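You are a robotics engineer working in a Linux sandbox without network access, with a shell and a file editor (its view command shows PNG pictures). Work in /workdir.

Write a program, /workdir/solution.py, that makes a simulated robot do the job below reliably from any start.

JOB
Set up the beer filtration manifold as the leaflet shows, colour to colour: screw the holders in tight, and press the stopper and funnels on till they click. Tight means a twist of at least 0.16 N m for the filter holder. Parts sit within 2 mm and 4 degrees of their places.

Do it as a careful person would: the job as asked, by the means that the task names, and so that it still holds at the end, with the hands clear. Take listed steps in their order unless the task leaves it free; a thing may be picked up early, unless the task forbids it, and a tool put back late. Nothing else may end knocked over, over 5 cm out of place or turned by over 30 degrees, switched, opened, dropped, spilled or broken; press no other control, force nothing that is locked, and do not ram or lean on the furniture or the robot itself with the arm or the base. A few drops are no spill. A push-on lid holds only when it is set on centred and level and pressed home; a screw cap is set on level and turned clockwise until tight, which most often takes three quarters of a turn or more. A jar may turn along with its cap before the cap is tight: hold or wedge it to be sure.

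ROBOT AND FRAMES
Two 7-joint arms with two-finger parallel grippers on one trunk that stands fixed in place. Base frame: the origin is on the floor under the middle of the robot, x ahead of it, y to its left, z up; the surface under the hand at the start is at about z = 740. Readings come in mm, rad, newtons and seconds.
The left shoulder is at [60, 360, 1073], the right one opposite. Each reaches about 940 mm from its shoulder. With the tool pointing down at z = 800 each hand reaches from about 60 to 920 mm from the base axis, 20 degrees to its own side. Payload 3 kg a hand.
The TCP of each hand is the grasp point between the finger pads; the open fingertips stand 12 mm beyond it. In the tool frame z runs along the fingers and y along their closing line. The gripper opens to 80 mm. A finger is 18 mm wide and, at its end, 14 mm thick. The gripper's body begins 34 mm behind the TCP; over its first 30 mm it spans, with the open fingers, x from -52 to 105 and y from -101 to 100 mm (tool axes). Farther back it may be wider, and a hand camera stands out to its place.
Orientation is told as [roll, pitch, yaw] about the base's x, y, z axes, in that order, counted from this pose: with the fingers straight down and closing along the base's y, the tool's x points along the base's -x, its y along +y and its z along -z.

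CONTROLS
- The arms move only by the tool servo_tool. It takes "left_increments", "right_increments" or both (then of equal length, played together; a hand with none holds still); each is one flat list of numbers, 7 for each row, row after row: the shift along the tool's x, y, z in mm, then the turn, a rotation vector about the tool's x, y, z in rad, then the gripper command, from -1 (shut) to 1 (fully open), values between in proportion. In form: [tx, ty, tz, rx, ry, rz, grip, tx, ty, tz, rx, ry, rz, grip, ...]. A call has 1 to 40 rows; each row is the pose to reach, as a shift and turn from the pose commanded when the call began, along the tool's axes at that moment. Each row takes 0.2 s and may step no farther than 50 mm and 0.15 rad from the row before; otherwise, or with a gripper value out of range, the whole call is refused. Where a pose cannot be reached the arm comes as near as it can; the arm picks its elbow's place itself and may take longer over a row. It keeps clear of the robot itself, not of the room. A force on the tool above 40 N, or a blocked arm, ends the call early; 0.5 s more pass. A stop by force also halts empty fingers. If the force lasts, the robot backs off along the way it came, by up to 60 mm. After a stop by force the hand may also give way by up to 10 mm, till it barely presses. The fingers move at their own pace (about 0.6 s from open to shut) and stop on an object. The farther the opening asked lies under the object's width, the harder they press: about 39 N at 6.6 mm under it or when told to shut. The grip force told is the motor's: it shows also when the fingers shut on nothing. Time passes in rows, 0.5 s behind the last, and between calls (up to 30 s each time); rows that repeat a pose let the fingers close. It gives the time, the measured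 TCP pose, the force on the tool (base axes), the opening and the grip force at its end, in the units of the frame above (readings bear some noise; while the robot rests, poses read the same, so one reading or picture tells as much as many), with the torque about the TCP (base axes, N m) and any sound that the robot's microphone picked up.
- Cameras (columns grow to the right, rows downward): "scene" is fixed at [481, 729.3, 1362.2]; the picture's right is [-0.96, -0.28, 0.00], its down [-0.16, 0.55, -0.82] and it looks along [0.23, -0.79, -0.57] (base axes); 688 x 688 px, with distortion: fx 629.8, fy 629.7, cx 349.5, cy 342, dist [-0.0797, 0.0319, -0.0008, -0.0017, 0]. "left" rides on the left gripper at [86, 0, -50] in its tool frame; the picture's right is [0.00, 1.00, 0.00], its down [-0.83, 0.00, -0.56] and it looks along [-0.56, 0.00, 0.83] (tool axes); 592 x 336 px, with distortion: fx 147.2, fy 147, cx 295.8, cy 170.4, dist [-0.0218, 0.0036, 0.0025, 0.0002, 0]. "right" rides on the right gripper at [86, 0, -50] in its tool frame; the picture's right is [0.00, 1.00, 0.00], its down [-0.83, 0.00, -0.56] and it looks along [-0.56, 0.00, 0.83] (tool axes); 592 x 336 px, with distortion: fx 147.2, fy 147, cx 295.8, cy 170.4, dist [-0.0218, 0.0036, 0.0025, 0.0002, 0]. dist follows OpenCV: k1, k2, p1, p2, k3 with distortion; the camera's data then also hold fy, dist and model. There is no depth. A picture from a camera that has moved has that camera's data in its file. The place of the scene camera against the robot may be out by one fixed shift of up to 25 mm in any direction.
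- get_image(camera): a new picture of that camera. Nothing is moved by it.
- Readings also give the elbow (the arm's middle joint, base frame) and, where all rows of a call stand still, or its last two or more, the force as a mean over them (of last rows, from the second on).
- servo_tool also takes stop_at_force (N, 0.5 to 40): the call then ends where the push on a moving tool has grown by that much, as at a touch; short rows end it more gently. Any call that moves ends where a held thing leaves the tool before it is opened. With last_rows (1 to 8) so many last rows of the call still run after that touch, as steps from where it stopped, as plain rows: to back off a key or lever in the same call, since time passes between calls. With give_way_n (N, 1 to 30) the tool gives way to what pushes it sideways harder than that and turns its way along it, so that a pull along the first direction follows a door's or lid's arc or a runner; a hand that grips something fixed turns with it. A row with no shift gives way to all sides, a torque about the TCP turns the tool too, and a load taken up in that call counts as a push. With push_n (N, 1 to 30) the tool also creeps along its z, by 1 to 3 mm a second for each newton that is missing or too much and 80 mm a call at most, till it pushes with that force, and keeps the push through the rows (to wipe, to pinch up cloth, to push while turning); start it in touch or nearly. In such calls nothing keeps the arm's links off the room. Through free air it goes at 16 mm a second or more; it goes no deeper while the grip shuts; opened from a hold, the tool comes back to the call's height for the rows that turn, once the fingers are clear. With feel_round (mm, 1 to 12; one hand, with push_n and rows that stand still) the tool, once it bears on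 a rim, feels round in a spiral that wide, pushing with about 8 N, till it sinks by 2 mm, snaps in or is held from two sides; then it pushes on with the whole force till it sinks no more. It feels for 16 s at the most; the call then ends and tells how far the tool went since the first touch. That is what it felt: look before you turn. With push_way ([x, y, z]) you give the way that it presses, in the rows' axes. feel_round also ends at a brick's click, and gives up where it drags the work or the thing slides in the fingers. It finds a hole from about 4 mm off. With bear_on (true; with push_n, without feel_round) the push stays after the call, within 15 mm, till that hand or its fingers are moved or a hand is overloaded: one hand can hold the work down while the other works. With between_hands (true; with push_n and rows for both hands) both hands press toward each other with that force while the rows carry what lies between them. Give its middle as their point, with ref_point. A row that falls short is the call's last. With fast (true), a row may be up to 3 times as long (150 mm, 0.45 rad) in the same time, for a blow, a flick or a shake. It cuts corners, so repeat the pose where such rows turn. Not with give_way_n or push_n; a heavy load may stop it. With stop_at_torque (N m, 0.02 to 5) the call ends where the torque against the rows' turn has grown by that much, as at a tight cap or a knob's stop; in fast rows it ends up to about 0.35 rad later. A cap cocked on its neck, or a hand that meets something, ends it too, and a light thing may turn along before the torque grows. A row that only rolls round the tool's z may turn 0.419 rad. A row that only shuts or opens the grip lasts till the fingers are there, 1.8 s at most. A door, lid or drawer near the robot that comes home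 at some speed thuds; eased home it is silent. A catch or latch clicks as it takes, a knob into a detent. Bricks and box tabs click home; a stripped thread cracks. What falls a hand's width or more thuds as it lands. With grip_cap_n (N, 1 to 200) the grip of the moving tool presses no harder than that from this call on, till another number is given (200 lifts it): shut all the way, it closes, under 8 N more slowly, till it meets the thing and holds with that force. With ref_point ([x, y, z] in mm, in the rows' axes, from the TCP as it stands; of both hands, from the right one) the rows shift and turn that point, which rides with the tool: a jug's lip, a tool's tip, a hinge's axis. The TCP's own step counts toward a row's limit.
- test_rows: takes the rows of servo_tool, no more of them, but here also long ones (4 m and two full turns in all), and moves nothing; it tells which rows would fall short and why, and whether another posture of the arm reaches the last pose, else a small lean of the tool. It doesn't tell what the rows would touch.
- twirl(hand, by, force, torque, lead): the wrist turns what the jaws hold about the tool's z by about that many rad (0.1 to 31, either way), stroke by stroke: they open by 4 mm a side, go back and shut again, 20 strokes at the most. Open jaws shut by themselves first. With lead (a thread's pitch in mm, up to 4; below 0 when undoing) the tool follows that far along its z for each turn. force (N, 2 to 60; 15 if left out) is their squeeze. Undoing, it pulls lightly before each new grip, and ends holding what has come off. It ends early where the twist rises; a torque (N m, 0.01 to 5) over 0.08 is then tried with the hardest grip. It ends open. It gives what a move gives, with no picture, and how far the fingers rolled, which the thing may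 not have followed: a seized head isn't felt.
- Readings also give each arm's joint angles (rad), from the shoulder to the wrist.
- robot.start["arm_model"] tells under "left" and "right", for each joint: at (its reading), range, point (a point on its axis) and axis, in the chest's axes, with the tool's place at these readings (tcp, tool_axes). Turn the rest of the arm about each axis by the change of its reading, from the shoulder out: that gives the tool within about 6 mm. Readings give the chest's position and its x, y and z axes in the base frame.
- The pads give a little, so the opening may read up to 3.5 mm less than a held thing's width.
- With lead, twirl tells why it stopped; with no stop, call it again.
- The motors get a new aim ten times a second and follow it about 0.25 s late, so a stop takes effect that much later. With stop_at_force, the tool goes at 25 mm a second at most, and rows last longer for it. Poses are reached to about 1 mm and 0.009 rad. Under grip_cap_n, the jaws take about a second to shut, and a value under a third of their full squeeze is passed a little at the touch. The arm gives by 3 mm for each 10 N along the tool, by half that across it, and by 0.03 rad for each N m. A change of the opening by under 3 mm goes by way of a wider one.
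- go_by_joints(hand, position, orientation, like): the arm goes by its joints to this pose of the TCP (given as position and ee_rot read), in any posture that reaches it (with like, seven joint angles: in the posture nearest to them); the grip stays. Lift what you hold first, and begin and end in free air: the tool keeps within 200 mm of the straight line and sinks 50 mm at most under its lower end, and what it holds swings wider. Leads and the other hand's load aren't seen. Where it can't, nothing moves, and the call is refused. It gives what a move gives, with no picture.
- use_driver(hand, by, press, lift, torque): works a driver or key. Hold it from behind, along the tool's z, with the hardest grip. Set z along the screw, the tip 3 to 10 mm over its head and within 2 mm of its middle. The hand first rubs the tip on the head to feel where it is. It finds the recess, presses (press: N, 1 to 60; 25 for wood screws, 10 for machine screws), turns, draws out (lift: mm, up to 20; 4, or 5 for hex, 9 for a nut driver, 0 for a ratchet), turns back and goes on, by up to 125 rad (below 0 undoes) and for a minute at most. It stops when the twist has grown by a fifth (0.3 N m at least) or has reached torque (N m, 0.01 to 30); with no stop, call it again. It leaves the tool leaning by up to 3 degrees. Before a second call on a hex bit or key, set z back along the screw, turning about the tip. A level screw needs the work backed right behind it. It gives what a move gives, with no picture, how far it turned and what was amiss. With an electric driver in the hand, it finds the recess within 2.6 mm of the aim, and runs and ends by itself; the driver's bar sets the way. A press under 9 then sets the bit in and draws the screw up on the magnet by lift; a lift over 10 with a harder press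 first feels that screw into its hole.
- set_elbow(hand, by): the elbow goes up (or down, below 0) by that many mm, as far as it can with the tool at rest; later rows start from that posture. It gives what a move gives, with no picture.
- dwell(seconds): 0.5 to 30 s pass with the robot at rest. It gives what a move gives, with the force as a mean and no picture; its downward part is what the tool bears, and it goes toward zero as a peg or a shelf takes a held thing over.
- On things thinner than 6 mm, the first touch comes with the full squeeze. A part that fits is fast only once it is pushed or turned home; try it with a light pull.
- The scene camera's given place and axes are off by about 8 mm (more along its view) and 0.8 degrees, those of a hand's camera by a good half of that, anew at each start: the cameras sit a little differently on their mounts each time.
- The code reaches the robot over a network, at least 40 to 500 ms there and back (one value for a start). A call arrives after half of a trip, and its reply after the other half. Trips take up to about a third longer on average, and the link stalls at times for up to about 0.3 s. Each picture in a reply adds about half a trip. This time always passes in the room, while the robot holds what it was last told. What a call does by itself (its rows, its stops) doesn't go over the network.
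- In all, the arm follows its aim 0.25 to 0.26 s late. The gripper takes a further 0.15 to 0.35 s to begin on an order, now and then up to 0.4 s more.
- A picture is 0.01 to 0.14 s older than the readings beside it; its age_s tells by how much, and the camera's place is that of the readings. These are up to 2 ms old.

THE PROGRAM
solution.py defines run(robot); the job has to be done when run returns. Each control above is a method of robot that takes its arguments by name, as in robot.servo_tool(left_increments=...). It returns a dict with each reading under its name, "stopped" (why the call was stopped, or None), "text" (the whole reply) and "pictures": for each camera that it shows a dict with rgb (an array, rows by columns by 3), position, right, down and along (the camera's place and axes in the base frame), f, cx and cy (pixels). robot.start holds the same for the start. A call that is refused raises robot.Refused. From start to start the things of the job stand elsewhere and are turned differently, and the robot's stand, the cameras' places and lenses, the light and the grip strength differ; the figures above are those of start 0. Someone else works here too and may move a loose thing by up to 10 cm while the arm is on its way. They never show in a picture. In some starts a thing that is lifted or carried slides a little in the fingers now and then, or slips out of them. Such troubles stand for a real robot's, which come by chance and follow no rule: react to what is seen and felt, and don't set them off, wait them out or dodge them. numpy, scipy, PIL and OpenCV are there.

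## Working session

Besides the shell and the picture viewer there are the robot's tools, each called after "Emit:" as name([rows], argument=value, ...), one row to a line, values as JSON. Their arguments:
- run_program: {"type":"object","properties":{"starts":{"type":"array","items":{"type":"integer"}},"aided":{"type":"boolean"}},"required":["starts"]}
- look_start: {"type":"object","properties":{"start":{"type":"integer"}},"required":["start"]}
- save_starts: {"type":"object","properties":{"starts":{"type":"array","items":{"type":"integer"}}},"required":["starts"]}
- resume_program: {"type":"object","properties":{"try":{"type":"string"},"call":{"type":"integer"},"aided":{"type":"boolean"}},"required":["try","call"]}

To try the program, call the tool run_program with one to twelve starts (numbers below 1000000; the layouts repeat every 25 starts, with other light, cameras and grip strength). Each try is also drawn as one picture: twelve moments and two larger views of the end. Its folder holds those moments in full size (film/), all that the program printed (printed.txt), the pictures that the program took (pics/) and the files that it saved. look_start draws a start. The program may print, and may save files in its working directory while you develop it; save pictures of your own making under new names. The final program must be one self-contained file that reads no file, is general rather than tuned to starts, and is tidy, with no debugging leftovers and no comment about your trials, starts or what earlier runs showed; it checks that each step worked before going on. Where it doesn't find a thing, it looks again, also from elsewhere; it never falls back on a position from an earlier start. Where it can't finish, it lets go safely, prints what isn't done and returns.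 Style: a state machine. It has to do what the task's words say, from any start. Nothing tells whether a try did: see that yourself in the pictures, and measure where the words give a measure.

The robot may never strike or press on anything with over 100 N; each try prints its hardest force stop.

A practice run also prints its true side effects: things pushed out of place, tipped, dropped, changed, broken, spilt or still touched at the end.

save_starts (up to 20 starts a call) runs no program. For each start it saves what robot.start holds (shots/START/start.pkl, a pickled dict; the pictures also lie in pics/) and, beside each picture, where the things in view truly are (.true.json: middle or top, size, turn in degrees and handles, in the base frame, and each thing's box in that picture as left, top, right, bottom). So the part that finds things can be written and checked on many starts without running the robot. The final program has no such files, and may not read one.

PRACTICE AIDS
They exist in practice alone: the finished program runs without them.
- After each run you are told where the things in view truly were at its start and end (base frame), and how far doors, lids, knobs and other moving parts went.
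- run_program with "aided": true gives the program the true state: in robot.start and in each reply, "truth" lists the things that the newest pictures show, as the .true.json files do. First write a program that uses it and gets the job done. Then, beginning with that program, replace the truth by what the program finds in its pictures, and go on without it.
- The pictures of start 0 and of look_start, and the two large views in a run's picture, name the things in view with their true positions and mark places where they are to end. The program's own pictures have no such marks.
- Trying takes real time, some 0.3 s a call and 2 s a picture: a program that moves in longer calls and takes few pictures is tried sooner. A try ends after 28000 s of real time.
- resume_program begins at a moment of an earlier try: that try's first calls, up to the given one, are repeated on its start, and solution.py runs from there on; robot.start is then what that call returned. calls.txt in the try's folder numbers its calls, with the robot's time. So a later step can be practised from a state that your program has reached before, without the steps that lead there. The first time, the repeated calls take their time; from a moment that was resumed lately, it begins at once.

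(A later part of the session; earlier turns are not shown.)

```bash
cd /workdir && ls && wc -l src/* dev/* && cat dev/build.sh && cat src/a_model.py
```

```text
dev
pics
runs
shots
solution.py
src
start0
    176 src/a_model.py
    356 src/b_sight.py
    258 src/c_move.py
    381 src/d_job.py
   6930 dev/a.png
  13400 dev/b.png
     48 dev/ba.py
     10 dev/build.sh
   3797 dev/c.png
     25 dev/cam.py
     97 dev/collector.py
     10 dev/ds.py
      8 dev/e3.py
     15 dev/exphead.py
      9 dev/layouts.py
     49 dev/lib0.py
     66 dev/lib1.py
     17 dev/mont.py
     32 dev/mounts.pkl
    149 dev/p1.py
     13 dev/p_drop.py
     24 dev/rd.py
     22 dev/seat.py
      9 dev/stat.py
      7 dev/t1.py
     52 dev/t10.py
     19 dev/t11.py
     18 dev/t2.py
      8 dev/t3.py
     16 dev/t4.py
     22 dev/t5.py
      9 dev/t6.py
     31 dev/t7.py
     19 dev/t8.py
     23 dev/t9.py
     87 dev/tail.py
     28 dev/u1.py
     14 dev/u2.py
     28 dev/u3.py
     11 dev/v1.py
     35 dev/v2.py
     20 dev/v3.py
      9 dev/v4.py
      8 dev/v5.py
  26365 total
#!/bin/bash
# usage: build.sh [final] [extra patch file]
cd /workdir
{ cat src/a_model.py; echo; cat src/b_sight.py; echo; echo; cat src/c_move.py; echo; echo; cat src/d_job.py; } > solution.py
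if [ "$1" != final ]; then
  echo "STATES_FOR_LOG='survey calibrate search choose aim pick lift carry inspect insert screw check recover give_up finish set_down unscrew'.split()" >> solution.py
  cat dev/tail.py >> solution.py
  [ -n "$2" ] && cat "$2" >> solution.py
fi
python -c "import ast;ast.parse(open('solution.py').read())" && wc -l solution.py
"""Sets up the beer filtration manifold as its leaflet shows.

The order is: holders, stopper, sintered discs, gaskets, funnels, lids. Lengths are in mm and
angles in rad, in the robot's base frame. Every part is round and is told by the middle of its top.
"""
from collections import namedtuple
from functools import cached_property
from itertools import product

import cv2
import numpy as np
from scipy.optimize import least_squares
from scipy.spatial.transform import Rotation

# ---------------------------------------------------------------------------- the things

BENCH = 740.0
PORT_TOP = BENCH + 72
PORTS = {"red": -95.0, "black": 0.0, "blue": 95.0}  # places along the manifold
STEEP = 0.7
UP = np.array([0.0, 0.0, 1.0])

# A circle round a thing's axis, z above its top. Its arc is in degrees from the side that faces
# the camera. A Look shows a colour there ("own": the thing's colour code); across an Edge the
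# channel falls outward by about that step.
Look = namedtuple("Look", "r z arc colour")
Edge = namedtuple("Edge", "r z arc channel step")
ROUND, NEAR, FAR = (0, 180), (0, 70), (110, 180)

# rest and home: the top's height over the bench before and after fitting; entry: how far over home the
# part first meets its seat. width and depth: what the fingers take hold of, and how far under the top their
# tips go; pat: their opening to press on the top. squeeze and press are in N; lean is the tool's most tilt.
Kind = namedtuple("Kind", "name radius height rest home entry width depth pat squeeze press lean looks edges")

PORT_LOOKS = [Look(18.5, -11, (0, 50), "own"), Look(15.3, 0, ROUND, "grey"), Look(6, -3, ROUND, "dim")]
PORT_EDGES = [Edge(12.5, -2.6, ROUND, "light", -0.25)]

HOLDER = Kind("holder", 23, 46, 52, 100, 18, 46, 15, 24, 200, 6, 0.35,
              [Look(23, -19, (0, 50), "own"), Look(19, 0, ROUND, "grey"), Look(10, -2, ROUND, "grey"),
               Look(28, -28, NEAR, "white")],
              [Edge(3.6, -2.7, ROUND, "light", -0.25), Edge(18.4, -1.0, FAR, "light", -0.3)])
STOPPER = Kind("stopper", 16, 30, 30, 88, 14, 32, 12, 3, 200, 22, 0.35,
               [Look(11, 0, ROUND, "black"), Look(16, -9, NEAR, "black"), Look(23, -3, (70, 180), "bench")],
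               [Edge(15.7, -0.6, (55, 180), "light", -0.25)])
DISC = Kind("disc", 17.5, 7.5, 20.5, 104.6, 3, 35, 5.2, 3, 14, 5, 0.2,
            [Look(15, -1, ROUND, "mottled"), Look(10, -1, ROUND, "mottled"), Look(29, -4, ROUND, "plain")],
            [Edge(17.6, -0.7, (95, 180), "backing", -0.2), Edge(17.8, -6.0, (0, 85), "backing", -0.2)])
GASKET = Kind("gasket", 22.5, 5, 18, 105, 5, 45, 6, 38, 14, 5, 0.2,
              [Look(20.3, -2, ROUND, "orange"), Look(9, -2, ROUND, "uncoloured")],
              [Edge(22.3, -0.1, (95, 180), "warm", 0.35), Edge(22.5, -3.5, (0, 85), "warm", 0.35),
               Edge(18.4, -4, (95, 180), "warm", -0.3), Edge(18, -0.8, (0, 85), "warm", -0.35)])
FUNNEL = Kind("funnel", 28, 78, 78, 171, 12, 53, 17, 38, 200, 22, 0.35,
              [Look(28, -69, NEAR, "own"), Look(26.5, -35, NEAR, "grey"), Look(23, -1, ROUND, "grey"),
               Look(36, -78, NEAR, "bench")],
              [Edge(27, -0.9, ROUND, "light", 0.17), Edge(24.2, -1, ROUND, "light", -0.15)])
LID = Kind("lid", 28, 25, 25, 189, 7, 13.5, 11, 3, 200, 8, 0.5,
           [Look(23, -14.5, ROUND, "white"), Look(13, -14.5, ROUND, "white"), Look(35, -16, ROUND, "bench")],
           [Edge(27.8, -14.6, (95, 180), "light", 0.3), Edge(28.1, -16.6, (0, 85), "light", 0.3)])

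STEPS = [(HOLDER, "blue"), (HOLDER, "red"), (STOPPER, "black"), (DISC, "blue"), (DISC, "red"),
         (GASKET, "blue"), (GASKET, "red"), (FUNNEL, "blue"), (FUNNEL, "red"), (LID, "blue"), (LID, "red")]
COLOUR_CODED = (HOLDER, FUNNEL)
CLICKING = (STOPPER, FUNNEL)
ON_STANDS = (HOLDER, DISC, GASKET)  # on the socket block or on the drying board's rails
THREAD = 6  # how far a holder screws down


class Part:
    """A part of the kit. Its top is None while its place isn't known; its port is set once it is fitted."""

    def __init__(self, kind, colour=None):
        self.kind, self.colour = kind, colour
        self.top = self.port = None
        self.axis = UP  # None while it may lie at any height and slant
        self.last_seen = self.stand = None
        self.fallen = False
        self.ruled_out = []

    def __str__(self):
        return f"{self.colour} {self.kind.name}" if self.colour else self.kind.name

    def suits(self, kind, colour):
        return self.kind is kind and self.colour in (None, colour)

    def lose(self):
        if self.top is not None:
            self.last_seen, self.top = self.top, None

    def doubt(self):
        self.fallen, self.axis, self.port = True, None, None

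    @property
    def depth(self):
        """A part that has left its stand leaves no room for the fingertips under it."""
        return min(self.kind.depth, self.kind.height - 1.3) if self.fallen else self.kind.depth

    @property
    def post(self):
        return np.r_[self.top[:2], self.kind.radius, self.top[2]]


# ---------------------------------------------------------------------------- geometry

def unit(v):
    return v / np.maximum(np.linalg.norm(v, axis=-1, keepdims=True), 1e-9)


def soft(x):
    """A soft step from 0 at x = -1 to 1 at x = 1."""
    return np.clip(0.5 + 0.5 * x, 0, 1)


def lattice(*axes):
    return np.stack(np.meshgrid(*axes, indexing="ij"), -1).reshape(-1, len(axes)).astype(float)


def spokes(angles):
    """Level unit vectors at these headings."""
    return np.stack([np.cos(angles), np.sin(angles), np.zeros_like(angles)], -1)


def heading(v):
    return np.arctan2(v[..., 1], v[..., 0])


def arc_angles(arc, count):
    half = np.radians(arc[0] + (np.arange(count) + 0.5) * (arc[1] - arc[0]) / count)
    return np.r_[-half, half]


def tool_axes(yaw, tilt, roll=0.0):
    return Rotation.from_euler("xyz", [roll, tilt, yaw]).as_matrix() * [-1, 1, -1]


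def upright_frame(axis):
    """The least turn that takes the vertical to this axis."""
    return Rotation.align_vectors([axis], [UP])[0].as_matrix()


def gaps(points, posts):
    """How far each point is from the nearest of the posts: upright cylinders (x, y, radius, top)."""
    low, high = points.min(0), points.max(0)
    margin = posts[:, 2:3] + 30
    near = ((posts[:, :2] > low[:2] - margin) & (posts[:, :2] < high[:2] + margin)).all(1)
    posts = posts[near & (posts[:, 3] > low[2] - 30)]
    beside = np.hypot(points[:, :1] - posts[:, 0], points[:, 1:2] - posts[:, 1]) - posts[:, 2]
    return np.maximum(beside, points[:, 2:] - posts[:, 3]).min(1, initial=30.0)


def finger_outline(width, side):
    """The corners of one finger's pad and of its link, in the tool frame."""
    inner = side * width / 2
    pad = lattice((-9, 9), (inner, inner + side * 14), (12, -7))
    return pad, np.vstack([pad[1::2], lattice((-11, 11), (inner + side * 18, inner + side * 38), (-34,))])


def hand_outline(width):
    """Points on the underside of the gripper, its camera and the wrist, in the tool frame."""
    across = np.linspace(-102, 102, 18)
    pieces = [lattice((-21, 0, 21), across, (-34,)), lattice((-25, 25), across, (-62,)),
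              lattice((-30, 30), across, (-95,)), lattice((-52, -40), (-16, 0, 16), (-47, -82)),
              lattice((72, 90, 110), (-14, 14), (-44, -84)), lattice((40, 55), (-7, 7), (-70,)),
              48 * spokes(np.linspace(0, 2 * np.pi, 16)) - 108 * UP, lattice((-25, 25), (65, 88), (-108,))]
    for side in (-1, 1):
        pad, link = finger_outline(width, side)
        pieces += [pad, (pad[:4] + pad[4:]) / 2, (link[:4] + link[4:]) / 2]
    return np.vstack(pieces)


def grip_offset(depth, tilt):
    """Where a part's top lies in the frame of a tool that holds it this deep, tilted against the part's axis."""
    up = tool_axes(0, tilt)[2]
    tip = np.array([-np.clip(17 * up[0], -5, 5), 0, 12])
    return tip + up * (depth - (9 - abs(tip[0])) * abs(up[0]))
```

```bash
cd /workdir && cat src/b_sight.py
```

```text
# ---------------------------------------------------------------------------- seeing

def camera_axes(shot):
    u, _, v = np.linalg.svd(np.column_stack([shot["right"], shot["down"], shot["along"]]))
    return u @ v


class Mount:
    """Where a hand's camera really sits: its shift from the TCP and its turn, in its given axes."""

    def __init__(self, shot, tcp):
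        self.given = np.r_[(shot["position"] - tcp) @ camera_axes(shot), 0, 0, 0]
        self.adopt(self.given)

    def adopt(self, values):
        self.shift, self.turn = values[:3], Rotation.from_rotvec(values[3:6]).as_matrix()

    def calibrate(self, sightings, middle, bearing):
        """Makes sightings (picture, place along the manifold, point) agree; gives the manifold's middle and bearing."""
        pictures, places, points = zip(*sightings)
        rays = np.array([unit((point - pic.origin) @ pic.axes) for pic, point in zip(pictures, points)])
        tcps, axes = np.array([pic.tcp for pic in pictures]), np.array([pic.given_axes for pic in pictures])
        start = np.r_[self.given, middle, bearing]
        spread = np.r_[np.repeat([6, 0.008], 3), 20, 20, 0.1]

        def misfit(x):
            self.adopt(x)
            marks = np.r_[x[6:8], 0] + np.outer(places, spokes(x[8])) + np.array(points) * UP
            seen = (np.einsum("ni,nij->nj", marks - tcps, axes) - self.shift) @ self.turn
            return np.r_[(unit(seen) - rays).ravel() / 0.001, (x - start) / spread]

        best = least_squares(misfit, start, loss="soft_l1", x_scale=spread).x
        self.adopt(best)
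        return best[6:8], best[8], np.median(abs(misfit(best)[:-9]))


class Picture:
    """A hand camera's picture. Its colours are told against the green of the bench."""

    def __init__(self, shot, mount, tcp, tool, width):
        self.shot, self.mount, self.given_axes = shot, mount, camera_axes(shot)
        self.tcp, self.tool, self.width = tcp, tool, width

    @property
    def origin(self):
        return self.tcp + self.given_axes @ self.mount.shift

    @property
    def axes(self):
        return self.given_axes @ self.mount.turn

    @cached_property
    def maps(self):
        rgb = cv2.GaussianBlur(self.shot["rgb"].astype(np.float32), (0, 0), 0.6)
        log = np.log(rgb + 6)
        tone = np.dstack([log[..., 0] - log[..., 1], log[..., 2] - log[..., 1], log.mean(2)])
        bench = np.median(tone[(tone[..., 0] < -0.06) & (tone[..., 1] < 0.03) & (tone[..., 2] > 3.4)], axis=0)
        red, blue, light = np.moveaxis(tone - bench, 2, 0)
        greyness, tint = 0.87 * red + 0.49 * blue, np.hypot(red - 0.16, blue - 0.09)
        uncoloured = soft((0.33 - tint) / 0.06)
        black = uncoloured * soft((-0.75 - light) / 0.15)
        grey = soft((0.22 - tint) / 0.05) * soft((greyness - 0.085) / 0.03) * (1 - black)
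        shade = cv2.dilate(light, np.ones((15, 15))) - light
        mottled = grey * soft((shade - 0.27) / 0.12)
        green = soft((0.085 - greyness) / 0.03) * soft((0.16 - np.hypot(red, blue)) / 0.04) * (1 - black)
        backing = cv2.morphologyEx(light, cv2.MORPH_OPEN, cv2.getStructuringElement(cv2.MORPH_ELLIPSE, (5, 5))) + 0.4 * green
        return {"light": rgb.mean(2) / np.exp(bench[2]), "warm": (rgb[..., 0] - rgb[..., 2]) / np.exp(bench[2]),
                "bench": green, "backing": backing, "grey": grey, "white": grey * soft((light + 0.1) / 0.12), "black": black,
                "dim": soft((shade - 0.3) / 0.1), "uncoloured": uncoloured,
                "mottled": mottled, "plain": uncoloured * (1 - mottled) * (1 - black),
                "red": soft((red - 0.55) / 0.15) * soft((blue + 0.2) / 0.1), "blue": soft((blue - red - 0.45) / 0.2),
                "orange": soft((-0.2 - blue) / 0.15) * soft((red - 0.3) / 0.1)}

    def project(self, points):
        x, y, z = np.float32(self.axes.T @ (points - self.origin).reshape(-1, 3).T)
        depth = np.maximum(z, 0.3 * np.sqrt(x * x + y * y) + 1e-6)
        x, y = x / depth, y / depth
        k1, k2, p1, p2, k3 = map(float, self.shot["dist"])
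        r2 = x * x + y * y
        gain = 1 + r2 * (k1 + r2 * (k2 + r2 * k3)) + 2 * (p1 * y + p2 * x)
        pixels = [self.shot["f"] * (x * gain + p2 * r2) + self.shot["cx"], self.shot["fy"] * (y * gain + p1 * r2) + self.shot["cy"]]
        return np.float32(np.stack(pixels, -1)).reshape(*points.shape[:-1], 2)

    def veil(self, posts=()):
        """An image that is NaN where the hand or one of the posts shows, and 0 elsewhere."""
        hand = [lattice((-21, 21), (-104, 104), (-34, -48)), *finger_outline(self.width, 1), *finger_outline(self.width, -1)]
        outlines = [self.project(self.tcp + piece @ self.tool.T) for piece in hand]
        if len(posts):
            circle = spokes(np.linspace(0, 2 * np.pi, 14, endpoint=False))
            tops = posts[:, None, [0, 1, 3]] + posts[:, None, 2:3] * circle
            feet = tops * [1, 1, 0] + BENCH * UP
            outlines += list(self.project(np.hstack([tops, feet])))
        covered = np.zeros(self.shot["rgb"].shape[:2], np.uint8)
        for outline in outlines:
            cv2.fillConvexPoly(covered, cv2.convexHull(outline.round().astype(np.int32)), 1)
        return np.where(cv2.dilate(covered, np.ones((3, 3))), np.float32("nan"), np.float32(0))

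    def sample(self, image, points):
        """The image's values at these points (rows of points), NaN outside it."""
        pixels = self.project(points).reshape(-1, points.shape[-2], 2)
        values = [cv2.remap(image, pixels[k:k + 30000], None, cv2.INTER_LINEAR, borderValue=np.nan)
                  for k in range(0, len(pixels), 30000)]
        return np.vstack(values).reshape(points.shape[:-1])

    def likeness(self, looks, colour, tops, veil):
        """How much a thing with these looks seems to stand at each of the tops, and how well it would show."""
        sight = self.origin - tops
        weight = np.minimum(1, (250 / np.linalg.norm(sight, axis=1)) ** 2)
        if looks[0].colour == "own":
            weight *= np.hypot(sight[:, 0], sight[:, 1]) > looks[0].r + 0.25 * sight[:, 2]
        facing, score = np.exp(1j * heading(sight)), np.ones(len(tops))
        shares = []
        for look in looks:
            rim = look.r * facing[:, None] * np.exp(1j * arc_angles(look.arc, 6))
            points = tops[:, None] + np.stack([rim.real, rim.imag, np.full(rim.shape, look.z)], -1)
            values = self.sample(self.maps[colour if look.colour == "own" else look.colour] + veil, points)
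            shown = np.isfinite(values).sum(1)
            score *= np.minimum(1, (np.nansum(values, 1) + 0.1) / (0.85 * shown + 0.1))
            shares.append(shown / values.shape[1])
        return score, weight * shares[0] * np.mean(shares, 0)

    def fit(self, edges, top, reach, posts=(), axis=UP):
        """Shifts a thing across its axis, by up to reach, onto its edges. Gives its top and the share that agrees."""
        frame, veil = upright_frame(axis), self.veil(posts)
        images = [self.maps[edge.channel] + veil for edge in edges]
        span = max(0.7, 0.9 * np.linalg.norm(self.origin - top) / self.shot["f"])
        facing = heading((self.origin - top) @ frame)
        normals = [spokes(facing + arc_angles(edge.arc, (edge.arc[1] - edge.arc[0]) // 5)) for edge in edges]

        def contrast(shift, outward):
            steps = []
            for edge, normal, image in zip(edges, normals, images):
                inside, outside = (self.sample(image, top + (shift + edge.z * UP + (edge.r + outward + side) * normal) @ frame.T)
                                   for side in (-span, span))
                steps.append((inside - outside) / edge.step)
            return np.concatenate(steps, -1)

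        shifts = lattice(*2 * [np.arange(-reach, reach + 0.1, 0.8)], (0,))
        top = top + frame @ shifts[np.nansum(np.tanh(contrast(shifts[:, None], 0)), 1).argmax()]
        design = np.vstack(normals) + UP
        outward = np.linspace(-1.6, 1.6, 17) * span
        for _ in range(2):
            profile = contrast(0, outward[:, None, None])
            shown = np.isfinite(profile).all(0)
            profile = np.where(shown, profile, 0)
            peak = np.maximum(profile - 0.7 * profile.max(0), 0) + 1e-9
            offset = outward @ peak / peak.sum(0)
            trust = np.clip(profile.max(0), 0, 1) * (abs(outward[profile.argmax(0)]) < outward[-1])
            change = np.zeros(3)
            for _ in range(6):
                weight = trust / (1 + ((offset - design @ change) / (0.5 * span)) ** 2)
                change = np.linalg.solve(design.T @ (design * weight[:, None]) + np.diag([0.1, 0.1, 4]),
                                         design.T @ (weight * offset))
            top = top + frame[:, :2] @ change[:2]
        return top, weight.sum() / max(shown.sum(), 0.6 * len(shown))


def triangulate(pictures, edges, top, reach, posts, axis):
    """How well the pictures agree on a thing with this axis near top, and where its top is."""
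    tops, shares = zip(*(pic.fit(edges, top, reach, posts, axis) for pic in pictures))
    rays = unit(np.array(tops) - [pic.origin for pic in pictures])
    across = [share ** 2 * (np.eye(3) - np.outer(ray, ray)) + 1e-4 * np.eye(3) for ray, share in zip(rays, shares)]
    top = np.linalg.solve(sum(across), sum(a @ t for a, t in zip(across, tops)))
    misses = np.linalg.norm(np.cross(tops - top, rays), axis=1)
    return np.mean(shares / (1 + (misses / 2) ** 2)), top


def find_pose(pictures, edges, top, posts):
    """The agreement, top and axis of a thing near top that may lie at any height, slanted by up to 35 degrees."""
    slope, best = np.zeros(2), None
    for step, count, reach in [(0.22, 2, 14), (0.1, 1, 3), (0.05, 1, 2)]:
        slopes = slope + step * lattice(*2 * [np.arange(-count, count + 1)])
        trials = [(*triangulate(pictures, edges, top, reach, posts, unit(np.r_[s, 1])), s) for s in slopes]
        best, top, slope = max(trials, key=lambda trial: trial[0])
    return best, top, unit(np.r_[slope * (np.linalg.norm(slope) > 0.08), 1])


def locate(pictures, looks, colour, z, area, posts=(), slack=0):
    """The likeliest tops at height z within the area (x0, x1, y0, y1), as (score, top), the best first."""
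    cell = 4
    xs, ys = np.arange(*area[:2], cell), np.arange(*area[2:], cell)
    tops = lattice(xs, ys, (z,)).reshape(len(xs), len(ys), 3)
    veils = [pic.veil(posts) for pic in pictures]
    total, weights, hints = np.zeros((3, len(xs), len(ys)))
    for pic, veil in zip(pictures, veils):
        plane = pic.sample(pic.maps[colour if looks[0].colour == "own" else looks[0].colour] + veil, tops + looks[0].z * UP)
        hints += cv2.dilate(np.uint8(plane > 0.5), np.ones((2 * int((looks[0].r + slack) / cell) + 3,) * 2))
    live = hints >= min(2, len(pictures))
    if not live.any():
        return []
    for pic, veil in zip(pictures, veils):
        score, weight = np.zeros((2, len(xs), len(ys)))
        score[live], weight[live] = pic.likeness(looks, colour, tops[live], veil)
        total += weight * cv2.dilate(score * (weight > 0.03), np.ones((2 * (slack // cell) + 1,) * 2))
        weights += weight
    total = cv2.GaussianBlur(total / (weights + 0.15), (0, 0), 0.6 + slack / 8)
    found = []
    while len(found) < 6 and total.max() > 0.12:
        top = tops[np.unravel_index(total.argmax(), total.shape)]
        found.append((total.max(), top))
        total[np.linalg.norm(tops - top, axis=2) < 36] = 0
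    return found


class Bench:
    """What is known to stand on the bench."""

    AREA = (220, 960, -680, 680)

    def __init__(self):
        self.middle = self.bearing = None
        self.parts = [Part(kind, colour if kind in COLOUR_CODED else None) for kind, colour in STEPS]
        self.leaflet = np.zeros((0, 4))

    @property
    def along(self):
        return spokes(self.bearing)[:2]

    @property
    def back(self):
        """The level direction across the manifold, away from the robot."""
        across = np.array([self.along[1], -self.along[0]])
        return across * np.sign(across[0])

    def over(self, port, z):
        return np.r_[self.middle + PORTS[port] * self.along, z]

    def manifold(self):
        rows = [(s, 0, 17, 50) for s in np.linspace(-114, 114, 20)]
        rows += [(s, 0, 19, PORT_TOP - BENCH) for s in PORTS.values()]
        rows += [(s, t, 10, 60) for s in (-122, 122) for t in (-14, 0, 14)]
        rows += [(s, t, 13, 6) for s in (-110, 110) for t in (-40, -25, 25, 40)]
        rows += [(s, 0, 8, 42) for s in (-156, -146, -136, 134)]
        s, t, radius, height = np.array(rows, float).T
        return np.column_stack([self.middle + np.outer(s, self.along) + np.outer(t, self.back), radius, BENCH + height])

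    @property
    def loose(self):
        return [part for part in self.parts if not part.port]

    def things(self, without=()):
        """The manifold and the parts as posts."""
        return np.vstack([self.manifold(), *(part.post for part in self.parts if part.top is not None and part not in without)])

    def beside(self, part):
        """The things that might hide the part: those that aren't under it."""
        posts = self.things(without=[part])
        under = (np.linalg.norm(posts[:, :2] - part.top[:2], axis=1) < 8) | (posts[:, 3] < part.top[2] - 10)
        return posts[~under]

    def stands(self):
        """The socket block and the drying board with its rails as posts, told from the parts that they bore."""
        holders, discs, gaskets = ([part.stand for part in self.parts if part.kind is kind and part.stand is not None]
                                   for kind in ON_STANDS)
        posts = [(*place, 43, BENCH + 24) for place in holders]
        if discs and len(gaskets) == 2:
            across = unit(gaskets[1] - gaskets[0])
            along = np.array([across[1], -across[0]])
            along *= np.sign(along @ (discs[0] - gaskets[0]))
            board, rails = lattice(np.linspace(-27, 97, 9), np.linspace(-72, 72, 10)), lattice(np.arange(-27, 98, 5), (-42, 42))
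            for places, radius, height in [(board, 11, 2.5), (rails, 6, 9.5)]:
                posts += [(*place, radius, BENCH + height) for place in np.mean(gaskets, 0) + places @ [along, across]]
        return np.array(posts).reshape(-1, 4)

    def posts(self, without=()):
        """All that the hand has to keep clear of."""
        return np.vstack([self.things(without), self.stands(), self.leaflet])

    def free_spots(self, part):
        """Places in front of the manifold to set the part down on, the best first."""
        offsets = lattice(np.arange(-300, 301, 30), (-130, -165, -200))
        spots = self.middle + offsets @ [self.along, self.back]
        posts = self.posts(without=[part])
        room = (np.linalg.norm(spots[:, None] - posts[:, :2], axis=2) - posts[:, 2]).min(1)
        order = np.argsort(0.1 * abs(offsets[:, 0]) - np.minimum(room, 110))
        return [np.r_[spots[k], BENCH + part.kind.height] for k in order[:12] if room[k] > part.kind.radius + 20]

    def find_ports(self, pictures):
        """Looks for a red and a blue port at the manifold's length from each other."""
        reds, blues = (locate(pictures, PORT_LOOKS, colour, PORT_TOP, self.AREA, slack=8) for colour in ("red", "blue"))
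        pairs = [(a * b, red, blue) for (a, red), (b, blue) in product(reds, blues)
                 if abs(np.linalg.norm(red - blue) - (PORTS["blue"] - PORTS["red"])) < 20]
        if pairs:
            _, red, blue = max(pairs, key=lambda pair: pair[0])
            self.middle, self.bearing = (red + blue)[:2] / 2, heading(blue - red)
        return bool(pairs)

    def calibrate(self, pictures):
        """Fits one hand's camera mount and the manifold's place to close pictures of the ports."""
        for reach, count in [(18, 1), (12, 2), (8, 3), (8, len(pictures)), (2, len(pictures))]:
            sightings, misfit = [], np.inf
            for pic, port in product(pictures[:count], PORTS):
                top, share = pic.fit(PORT_EDGES, self.over(port, PORT_TOP), reach)
                if share > 0.55 and unit(pic.origin - top)[2] > STEEP:
                    sightings.append((pic, PORTS[port], top + PORT_EDGES[0].z * UP))
            if sightings:
                self.middle, self.bearing, misfit = pictures[0].mount.calibrate(sightings, self.middle, self.bearing)
        return len(sightings) >= 8 and misfit < 1.5

    def find_part(self, part, pictures):
        """Sets the top of a part that shows in these pictures."""
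        kind, others = part.kind, self.things()
        area = (*self.AREA[:2], self.middle[1] - 580, self.middle[1] + 580)
        hiding = others if kind in ON_STANDS or part.fallen else np.vstack([others, self.stands()])
        z = BENCH + ((kind.rest + kind.height) / 2 if part.fallen else kind.rest)
        gaskets = [other.stand for other in self.parts if other.kind is GASKET and other.stand is not None]
        for score, top in locate(pictures, kind.looks, part.colour, z, area, hiding, 4 * part.fallen):
            free = gaps(top[None] * [1, 1, 0], others)[0] > kind.radius - 12
            by_gasket = any(abs(np.linalg.norm(top[:2] - place) - 70) < 15 for place in gaskets)
            new = sum(np.linalg.norm(top[:2] - place[:2]) < 15 for place in part.ruled_out) < 2
            if score > 0.25 and free and new and (kind is not DISC or by_gasket or part.last_seen is not None):
                self.settle(part, top)
                return

    def settle(self, part, top):
        part.top = top
        if part.kind in ON_STANDS and not part.fallen:
            part.stand = top[:2]

    def take_stock(self, pictures):
        """Looks in these pictures for each part whose place isn't known; gives those still missing."""
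        for kind, part in product((HOLDER, FUNNEL, GASKET, DISC, STOPPER, LID), self.parts):
            if part.kind is kind and part.top is None:
                self.find_part(part, pictures)
        return [part for part in self.parts if part.top is None]

    def update(self, pic, but):
        """Corrects the places of the loose parts that the picture shows closely, and forgets those that are gone."""
        for part in self.loose:
            if part is but or part.fallen or part.top is None or np.linalg.norm(pic.origin - part.top) > 220:
                continue
            others = self.beside(part)
            top, share = pic.fit(part.kind.edges, part.top, 6, others)
            (score,), (weight,) = pic.likeness(part.kind.looks, part.colour, top[None], pic.veil(others))
            if weight > 0.6 and share > 0.6:
                self.settle(part, top)
            elif weight > 0.6 and share < 0.2 and score < 0.1:
                part.lose()

    def find_leaflet(self, pictures):
        """Models the wide pale patch behind the manifold as a slope that rises from its front edge."""
        cell = 12
        behind, beside = np.arange(40, 440, cell), np.arange(-480, 480, cell)
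        places = self.middle + lattice(behind, beside) @ np.array([self.back, self.along])
        points = np.column_stack([places, np.full(len(places), BENCH)]).reshape(len(behind), -1, 3)
        bench, pale = np.zeros((2, *points.shape[:2]))
        for pic in pictures:
            veil = pic.veil(np.vstack([self.things(), self.stands()]))
            bench += np.nan_to_num(pic.sample(pic.maps["bench"] + veil, points))
            pale += np.nan_to_num(pic.sample(pic.maps["grey"] + veil, points))
        patch = cv2.morphologyEx(np.uint8(pale > 2 * bench + 0.5), cv2.MORPH_OPEN, np.ones((5, 9)))
        rise = np.cumsum(np.maximum.accumulate(patch, axis=0), axis=0).ravel() * cell * 1.45
        posts = np.column_stack([places, np.full(len(places), 0.75 * cell), BENCH + rise])
        self.leaflet = posts[(rise > 0) & (rise < 300)]
```

```bash
cd /workdir && cat src/c_move.py
```

```text
# ---------------------------------------------------------------------------- moving

class Trouble(Exception):
    """Something went otherwise than planned; the step can be tried again."""


class Pose(namedtuple("Pose", "position yaw tilt")):
    """A pose of the TCP. The tool tilts only about its closing line; yaw counts whole turns of the wrist."""

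    @property
    def axes(self):
        return tool_axes(self.yaw, self.tilt)

    def shifted(self, shift):
        return self._replace(position=self.position + shift)

    def at_least(self, z):
        return self.shifted(max(0, z - self.position[2]) * UP)

    def steps_to(self, other):
        count = int(max(np.linalg.norm(other.position - self.position) / 20, abs(other.yaw - self.yaw) / 0.2)) + 2
        return [Pose(*(a + u * (b - a) for a, b in zip(self, other))) for u in np.linspace(0, 1, count)]


def holding(offset, top, yaw, tilt):
    """The pose that brings the point at this offset in the tool frame to top."""
    return Pose(top - tool_axes(yaw, tilt) @ offset, yaw, tilt)


class Arm:
    """One arm with its gripper and its camera."""

    WRIST, WRIST_OFFSET, SPAN = 207, 88, 706

    def __init__(self, robot, side):
        self.robot, self.side, self.reply = robot, side, robot.start
        self.sign = 1 if side == "left" else -1
        self.shoulder = np.array([60.0, 360 * self.sign, 1073])
        self.park = Pose(np.array([420.0, 430 * self.sign, 1000]), 0.0, 0.2)
        self.mount = Mount(robot.start["pictures"][side], self.position)
        self.opening = 80.0

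    def read(self, name):
        return np.array(self.reply[f"{self.side}_{name}"], float)

    @property
    def position(self):
        return self.read("position")

    @property
    def width(self):
        return float(self.read("grip_width"))

    @property
    def angles(self):
        """Yaw, tilt and roll, with the whole turns of the yaw taken from the last joint."""
        roll, tilt, yaw = self.read("ee_rot")
        wound = heading(self.position - self.shoulder) + self.sign * self.read("joint angles")[6]
        return np.array([yaw + 2 * np.pi * np.round((wound - yaw) / (2 * np.pi)), tilt, roll])

    @property
    def pose(self):
        return Pose(self.position, *self.angles[:2])

    def yaws(self, point):
        """The yaws that the wrist can take over this point, and how far each is from an easy one."""
        ahead = heading(point - self.shoulder)
        yaws = ahead + self.sign * np.arange(-3.2, 1.61, 0.16)
        return zip(yaws, abs(yaws - ahead / 2))

    def stretch(self, pose):
        """How far the wrist would be from the shoulder."""
        fingers = pose.axes[:, 2]
        wrist = pose.position - self.WRIST * fingers - self.shoulder
        return np.hypot(wrist @ fingers, np.linalg.norm(np.cross(wrist, fingers)) - self.WRIST_OFFSET)

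    def reaches(self, pose):
        return self.stretch(pose) < self.SPAN and self.sign * pose.position[1] > -270

    def within_reach(self, pose):
        """The pose, drawn in toward the shoulder as far as it has to be."""
        while self.stretch(pose) > self.SPAN:
            pose = pose.shifted(10 * unit((self.shoulder - pose.position) * [1, 1, 0]))
        return pose

    def outline(self, pose, hand):
        """The hand's points at this pose, with the underside of the forearm."""
        axes = pose.axes
        wrist = pose.position - self.WRIST * axes[:, 2]
        inward = unit(self.shoulder - wrist)
        forearm = lattice((40, 80, 130, 190, 250), (-40, 0, 40), (-58,)) @ [inward, np.cross(UP, inward), UP]
        return np.vstack([pose.position + hand @ axes.T, wrist + forearm])

    def servo(self, rows, **options):
        grip = self.opening / 40 - 1
        increments = [float(value) for row in rows for value in (*row, grip)]
        self.reply = self.robot.servo_tool(**{f"{self.side}_increments": increments}, **options)

    def glide(self, goal, pace, **options):
        """One call in a straight line from the measured pose; it starts and ends softly unless it feels its way."""
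        start, turn = self.angles, np.r_[goal.yaw, goal.tilt, 0] - self.angles
        shift, axes = goal.position - self.position, tool_axes(*self.angles)
        count = int(np.ceil(max(np.linalg.norm(shift) / pace, np.linalg.norm(turn) / 0.13, 1e-3)))
        speed = np.ones(min(count, 40))
        if count > 1 and not options:
            speed = np.r_[0.3, 0.7, speed[1:], 0.7, 0.3, 0]
        self.servo([np.r_[u * shift @ axes, Rotation.from_matrix(axes.T @ tool_axes(*(start + u * turn))).as_rotvec()]
                    for u in np.cumsum(speed) / speed.sum()], **options)

    def move(self, goal, pace=40):
        """Goes in a straight line through free air."""
        for _ in range(5):
            now = self.pose
            if np.linalg.norm(goal.position - now.position) < 3 and abs(goal.yaw - now.yaw) + abs(goal.tilt - now.tilt) < 0.03:
                return
            share = min(1, 2.6 / max(abs(goal.yaw - now.yaw), 1e-6), 30 * pace / max(np.linalg.norm(goal.position - now.position), 1))
            self.glide(Pose(*(a + share * (b - a) for a, b in zip(now, goal))), pace)
            if self.reply["stopped"]:
                raise Trouble(f"the {self.side} arm was stopped: {self.reply['stopped']}")
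        raise Trouble(f"the {self.side} arm can't get to its place")

    def align(self, goal):
        """Takes out the error in the level directions and in the angles; the last bit by halves, as the joints have play."""
        for _ in range(4):
            now = self.pose
            error = (goal.position - now.position) * [1, 1, 0]
            if np.linalg.norm(error) < 0.6 and abs(self.angles - [goal.yaw, goal.tilt, 0]).max() < 0.012:
                break
            self.glide(goal._replace(position=now.position + error * (0.5 if np.linalg.norm(error) < 1.5 else 0.8)), 5)

    def feel(self, z, pace, force):
        """Goes straight down or up to z; tells whether it was stopped on the way, as by that force."""
        way = (z - self.position[2]) * tool_axes(*self.angles)[2]
        count = int(np.clip(np.ceil(np.linalg.norm(way) / pace), 1, 40))
        self.servo([np.r_[way * (k + 1) / count, 0, 0, 0] for k in range(count)], stop_at_force=force)
        return bool(self.reply["stopped"])

    def press(self, z, force):
        """Goes down slowly until it pushes with that force, or a little past z; tells whether it clicked."""
        self.feel(z - 2.5 - 0.3 * force, 0.7, force)
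        return self.clicked

    def feel_round(self, force):
        """Lets what the hand holds find its seat under this push; tells whether it clicked."""
        down = -tool_axes(*self.angles)[2]
        self.servo(np.zeros((2, 6)), push_n=force, feel_round=4, push_way=[float(value) for value in down])
        return self.clicked

    @property
    def clicked(self):
        return any(line.startswith("heard") and ("snap" in line or "click" in line) for line in self.reply["text"].splitlines())

    def set_fingers(self, opening, **options):
        if options or abs(opening - self.width) > 1.5:
            self.opening = opening
            self.servo(np.zeros((3, 6)), **options)

    def rest(self):
        """Waits until the arm stands still."""
        for _ in range(4):
            before = self.position
            self.reply = self.robot.dwell(seconds=0.5)
            if np.linalg.norm(self.position - before) < 0.3:
                break

    def look(self):
        self.rest()
        shot = self.robot.get_image(camera=self.side)["pictures"][self.side]
        return Picture(shot, self.mount, self.position, tool_axes(*self.angles), self.width)


# ---------------------------------------------------------------------------- planning

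Plan = namedtuple("Plan", "cost arm part goal pick place")
CAMERA = np.array([86.0, 0, -50])  # in the tool frame
FINGER_ROOM = 14  # how much wider than a part the fingers open
SAFE_Z = BENCH + 90  # over every loose part, wherever it may have got to


def best_grip(arm, part, top, axis, tilt, posts, banned=()):
    """The cheapest (cost, pose) from which the arm holds the part, tilted against its axis, or None."""
    hand, offset = hand_outline(part.kind.width + FINGER_ROOM), grip_offset(part.depth, tilt)
    under = (np.linalg.norm(posts[:, :2] - top[:2], axis=1) < 8) & (posts[:, 3] > PORT_TOP - 30)
    posts, best = posts[~under], None
    for yaw, twist in sorted(arm.yaws(top), key=lambda pair: pair[1]):
        if best and best[0] < 3 * twist:
            break
        ahead, aside, up = tool_axes(yaw, 0).T @ axis * [-1, 1, -1]
        pose = holding(offset, top, yaw, tilt + np.arctan2(ahead, up))
        if abs(aside) > 0.07 or any(side == arm.side and abs(yaw - bad) < 0.3 for side, bad in banned):
            continue
        if arm.reaches(pose) and arm.reaches(pose.shifted(60 * UP).at_least(BENCH + 150)):
            points = arm.outline(pose, hand)
            room = gaps(points, posts).min()
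            cost = 3 * twist + 3 * max(0, 8 - room) + 0.15 * max(0, arm.stretch(pose) - 670)
            if room > 3 and points[:, 2].min() > BENCH + 0.2 and (best is None or cost < best[0]):
                best = cost, pose
    return best


def plan_transfer(arms, part, goal, posts, banned=()):
    """The cheapest Plan for one arm to bring the part's top to goal, or None."""
    plans = []
    for tilt, arm in product((0, -0.1, 0.1, -0.2, 0.2, -0.35, 0.35, -0.5, 0.5), arms):
        base = 30 * abs(tilt) + 0.01 * abs(part.top[1] - arm.shoulder[1])
        if abs(tilt) > part.kind.lean or any(plan.cost < base for plan in plans):
            continue
        place = best_grip(arm, part, goal, UP, tilt, posts)
        pick = place and best_grip(arm, part, part.top, part.axis, tilt, posts, banned)
        if pick:
            plans.append(Plan(base + pick[0] + place[0], arm, part, goal, pick[1], place[1]))
    return cheapest(plans)


def cheapest(plans):
    return min(filter(None, plans), key=lambda plan: plan.cost, default=None)


def plan_view(arm, kind, top, yaw, posts, standoff=45):
    """A pose near this yaw from which the arm's camera sees a part at top closely and wholly."""
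    hand = hand_outline(arm.opening)
    rim = top + kind.radius * spokes(np.linspace(0, 2 * np.pi, 10, endpoint=False)) - min(kind.height, 12) * UP
    choices = [(2 * abs(turn - yaw) + 0.06 * lift + 0.05 * more + 10 * abs(tilt), turn, lift, more, tilt)
               for (turn, _), lift, more, tilt in product(arm.yaws(top), (0, 40, 90), (0, 40), (0, -0.25))]
    best = None
    for cost, turn, lift, more, tilt in sorted(choices):
        if best and best[0] < cost:
            break
        height = max(SAFE_Z + 65, top[2] + 100) + lift
        camera = np.r_[top[:2], height] - (standoff + more) * spokes(turn)
        pose = holding(CAMERA, camera, turn, tilt).at_least(SAFE_Z + 15)
        if arm.reaches(pose) and gaps(arm.outline(pose, hand), posts).min() > 10:
            rays = rim + np.linspace(0.05, 1, 16)[:, None, None] * (camera - rim)
            others = posts[np.linalg.norm(posts[:, :2] - top[:2], axis=1) > 2]
            cost += 20 * (gaps(rays.reshape(-1, 3), others).reshape(16, -1).min(0) < 1).mean()
            if best is None or cost < best[0]:
                best = cost, pose
    if best is None:
        raise Trouble(f"there is no view of the {kind.name}")
    return best[1]


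def plan_way(arm, goal, hand, posts):
    """Poses that lead to over goal: up and across, if need be by way of a point nearer the robot."""
    start = arm.pose
    for inward, z in product((0, 130), np.arange(SAFE_Z + 15, 1050, 20)):
        way = [start.at_least(z), goal.at_least(z)]
        if inward:
            middle = Pose(*((a + b) / 2 for a, b in zip(*way)))
            way.insert(1, middle.shifted([-inward, 0, 0]))
        poses = [pose for a, b in zip(way, way[1:]) for pose in a.steps_to(b)]
        outlines = (arm.outline(pose, hand) for pose in poses)
        if all(points[:, 2].min() > SAFE_Z and gaps(points, posts).min() > 9 for points in outlines):
            if max(map(arm.stretch, poses)) < arm.SPAN + 9:
                return way
    raise Trouble(f"there is no free way for the {arm.side} hand")
```

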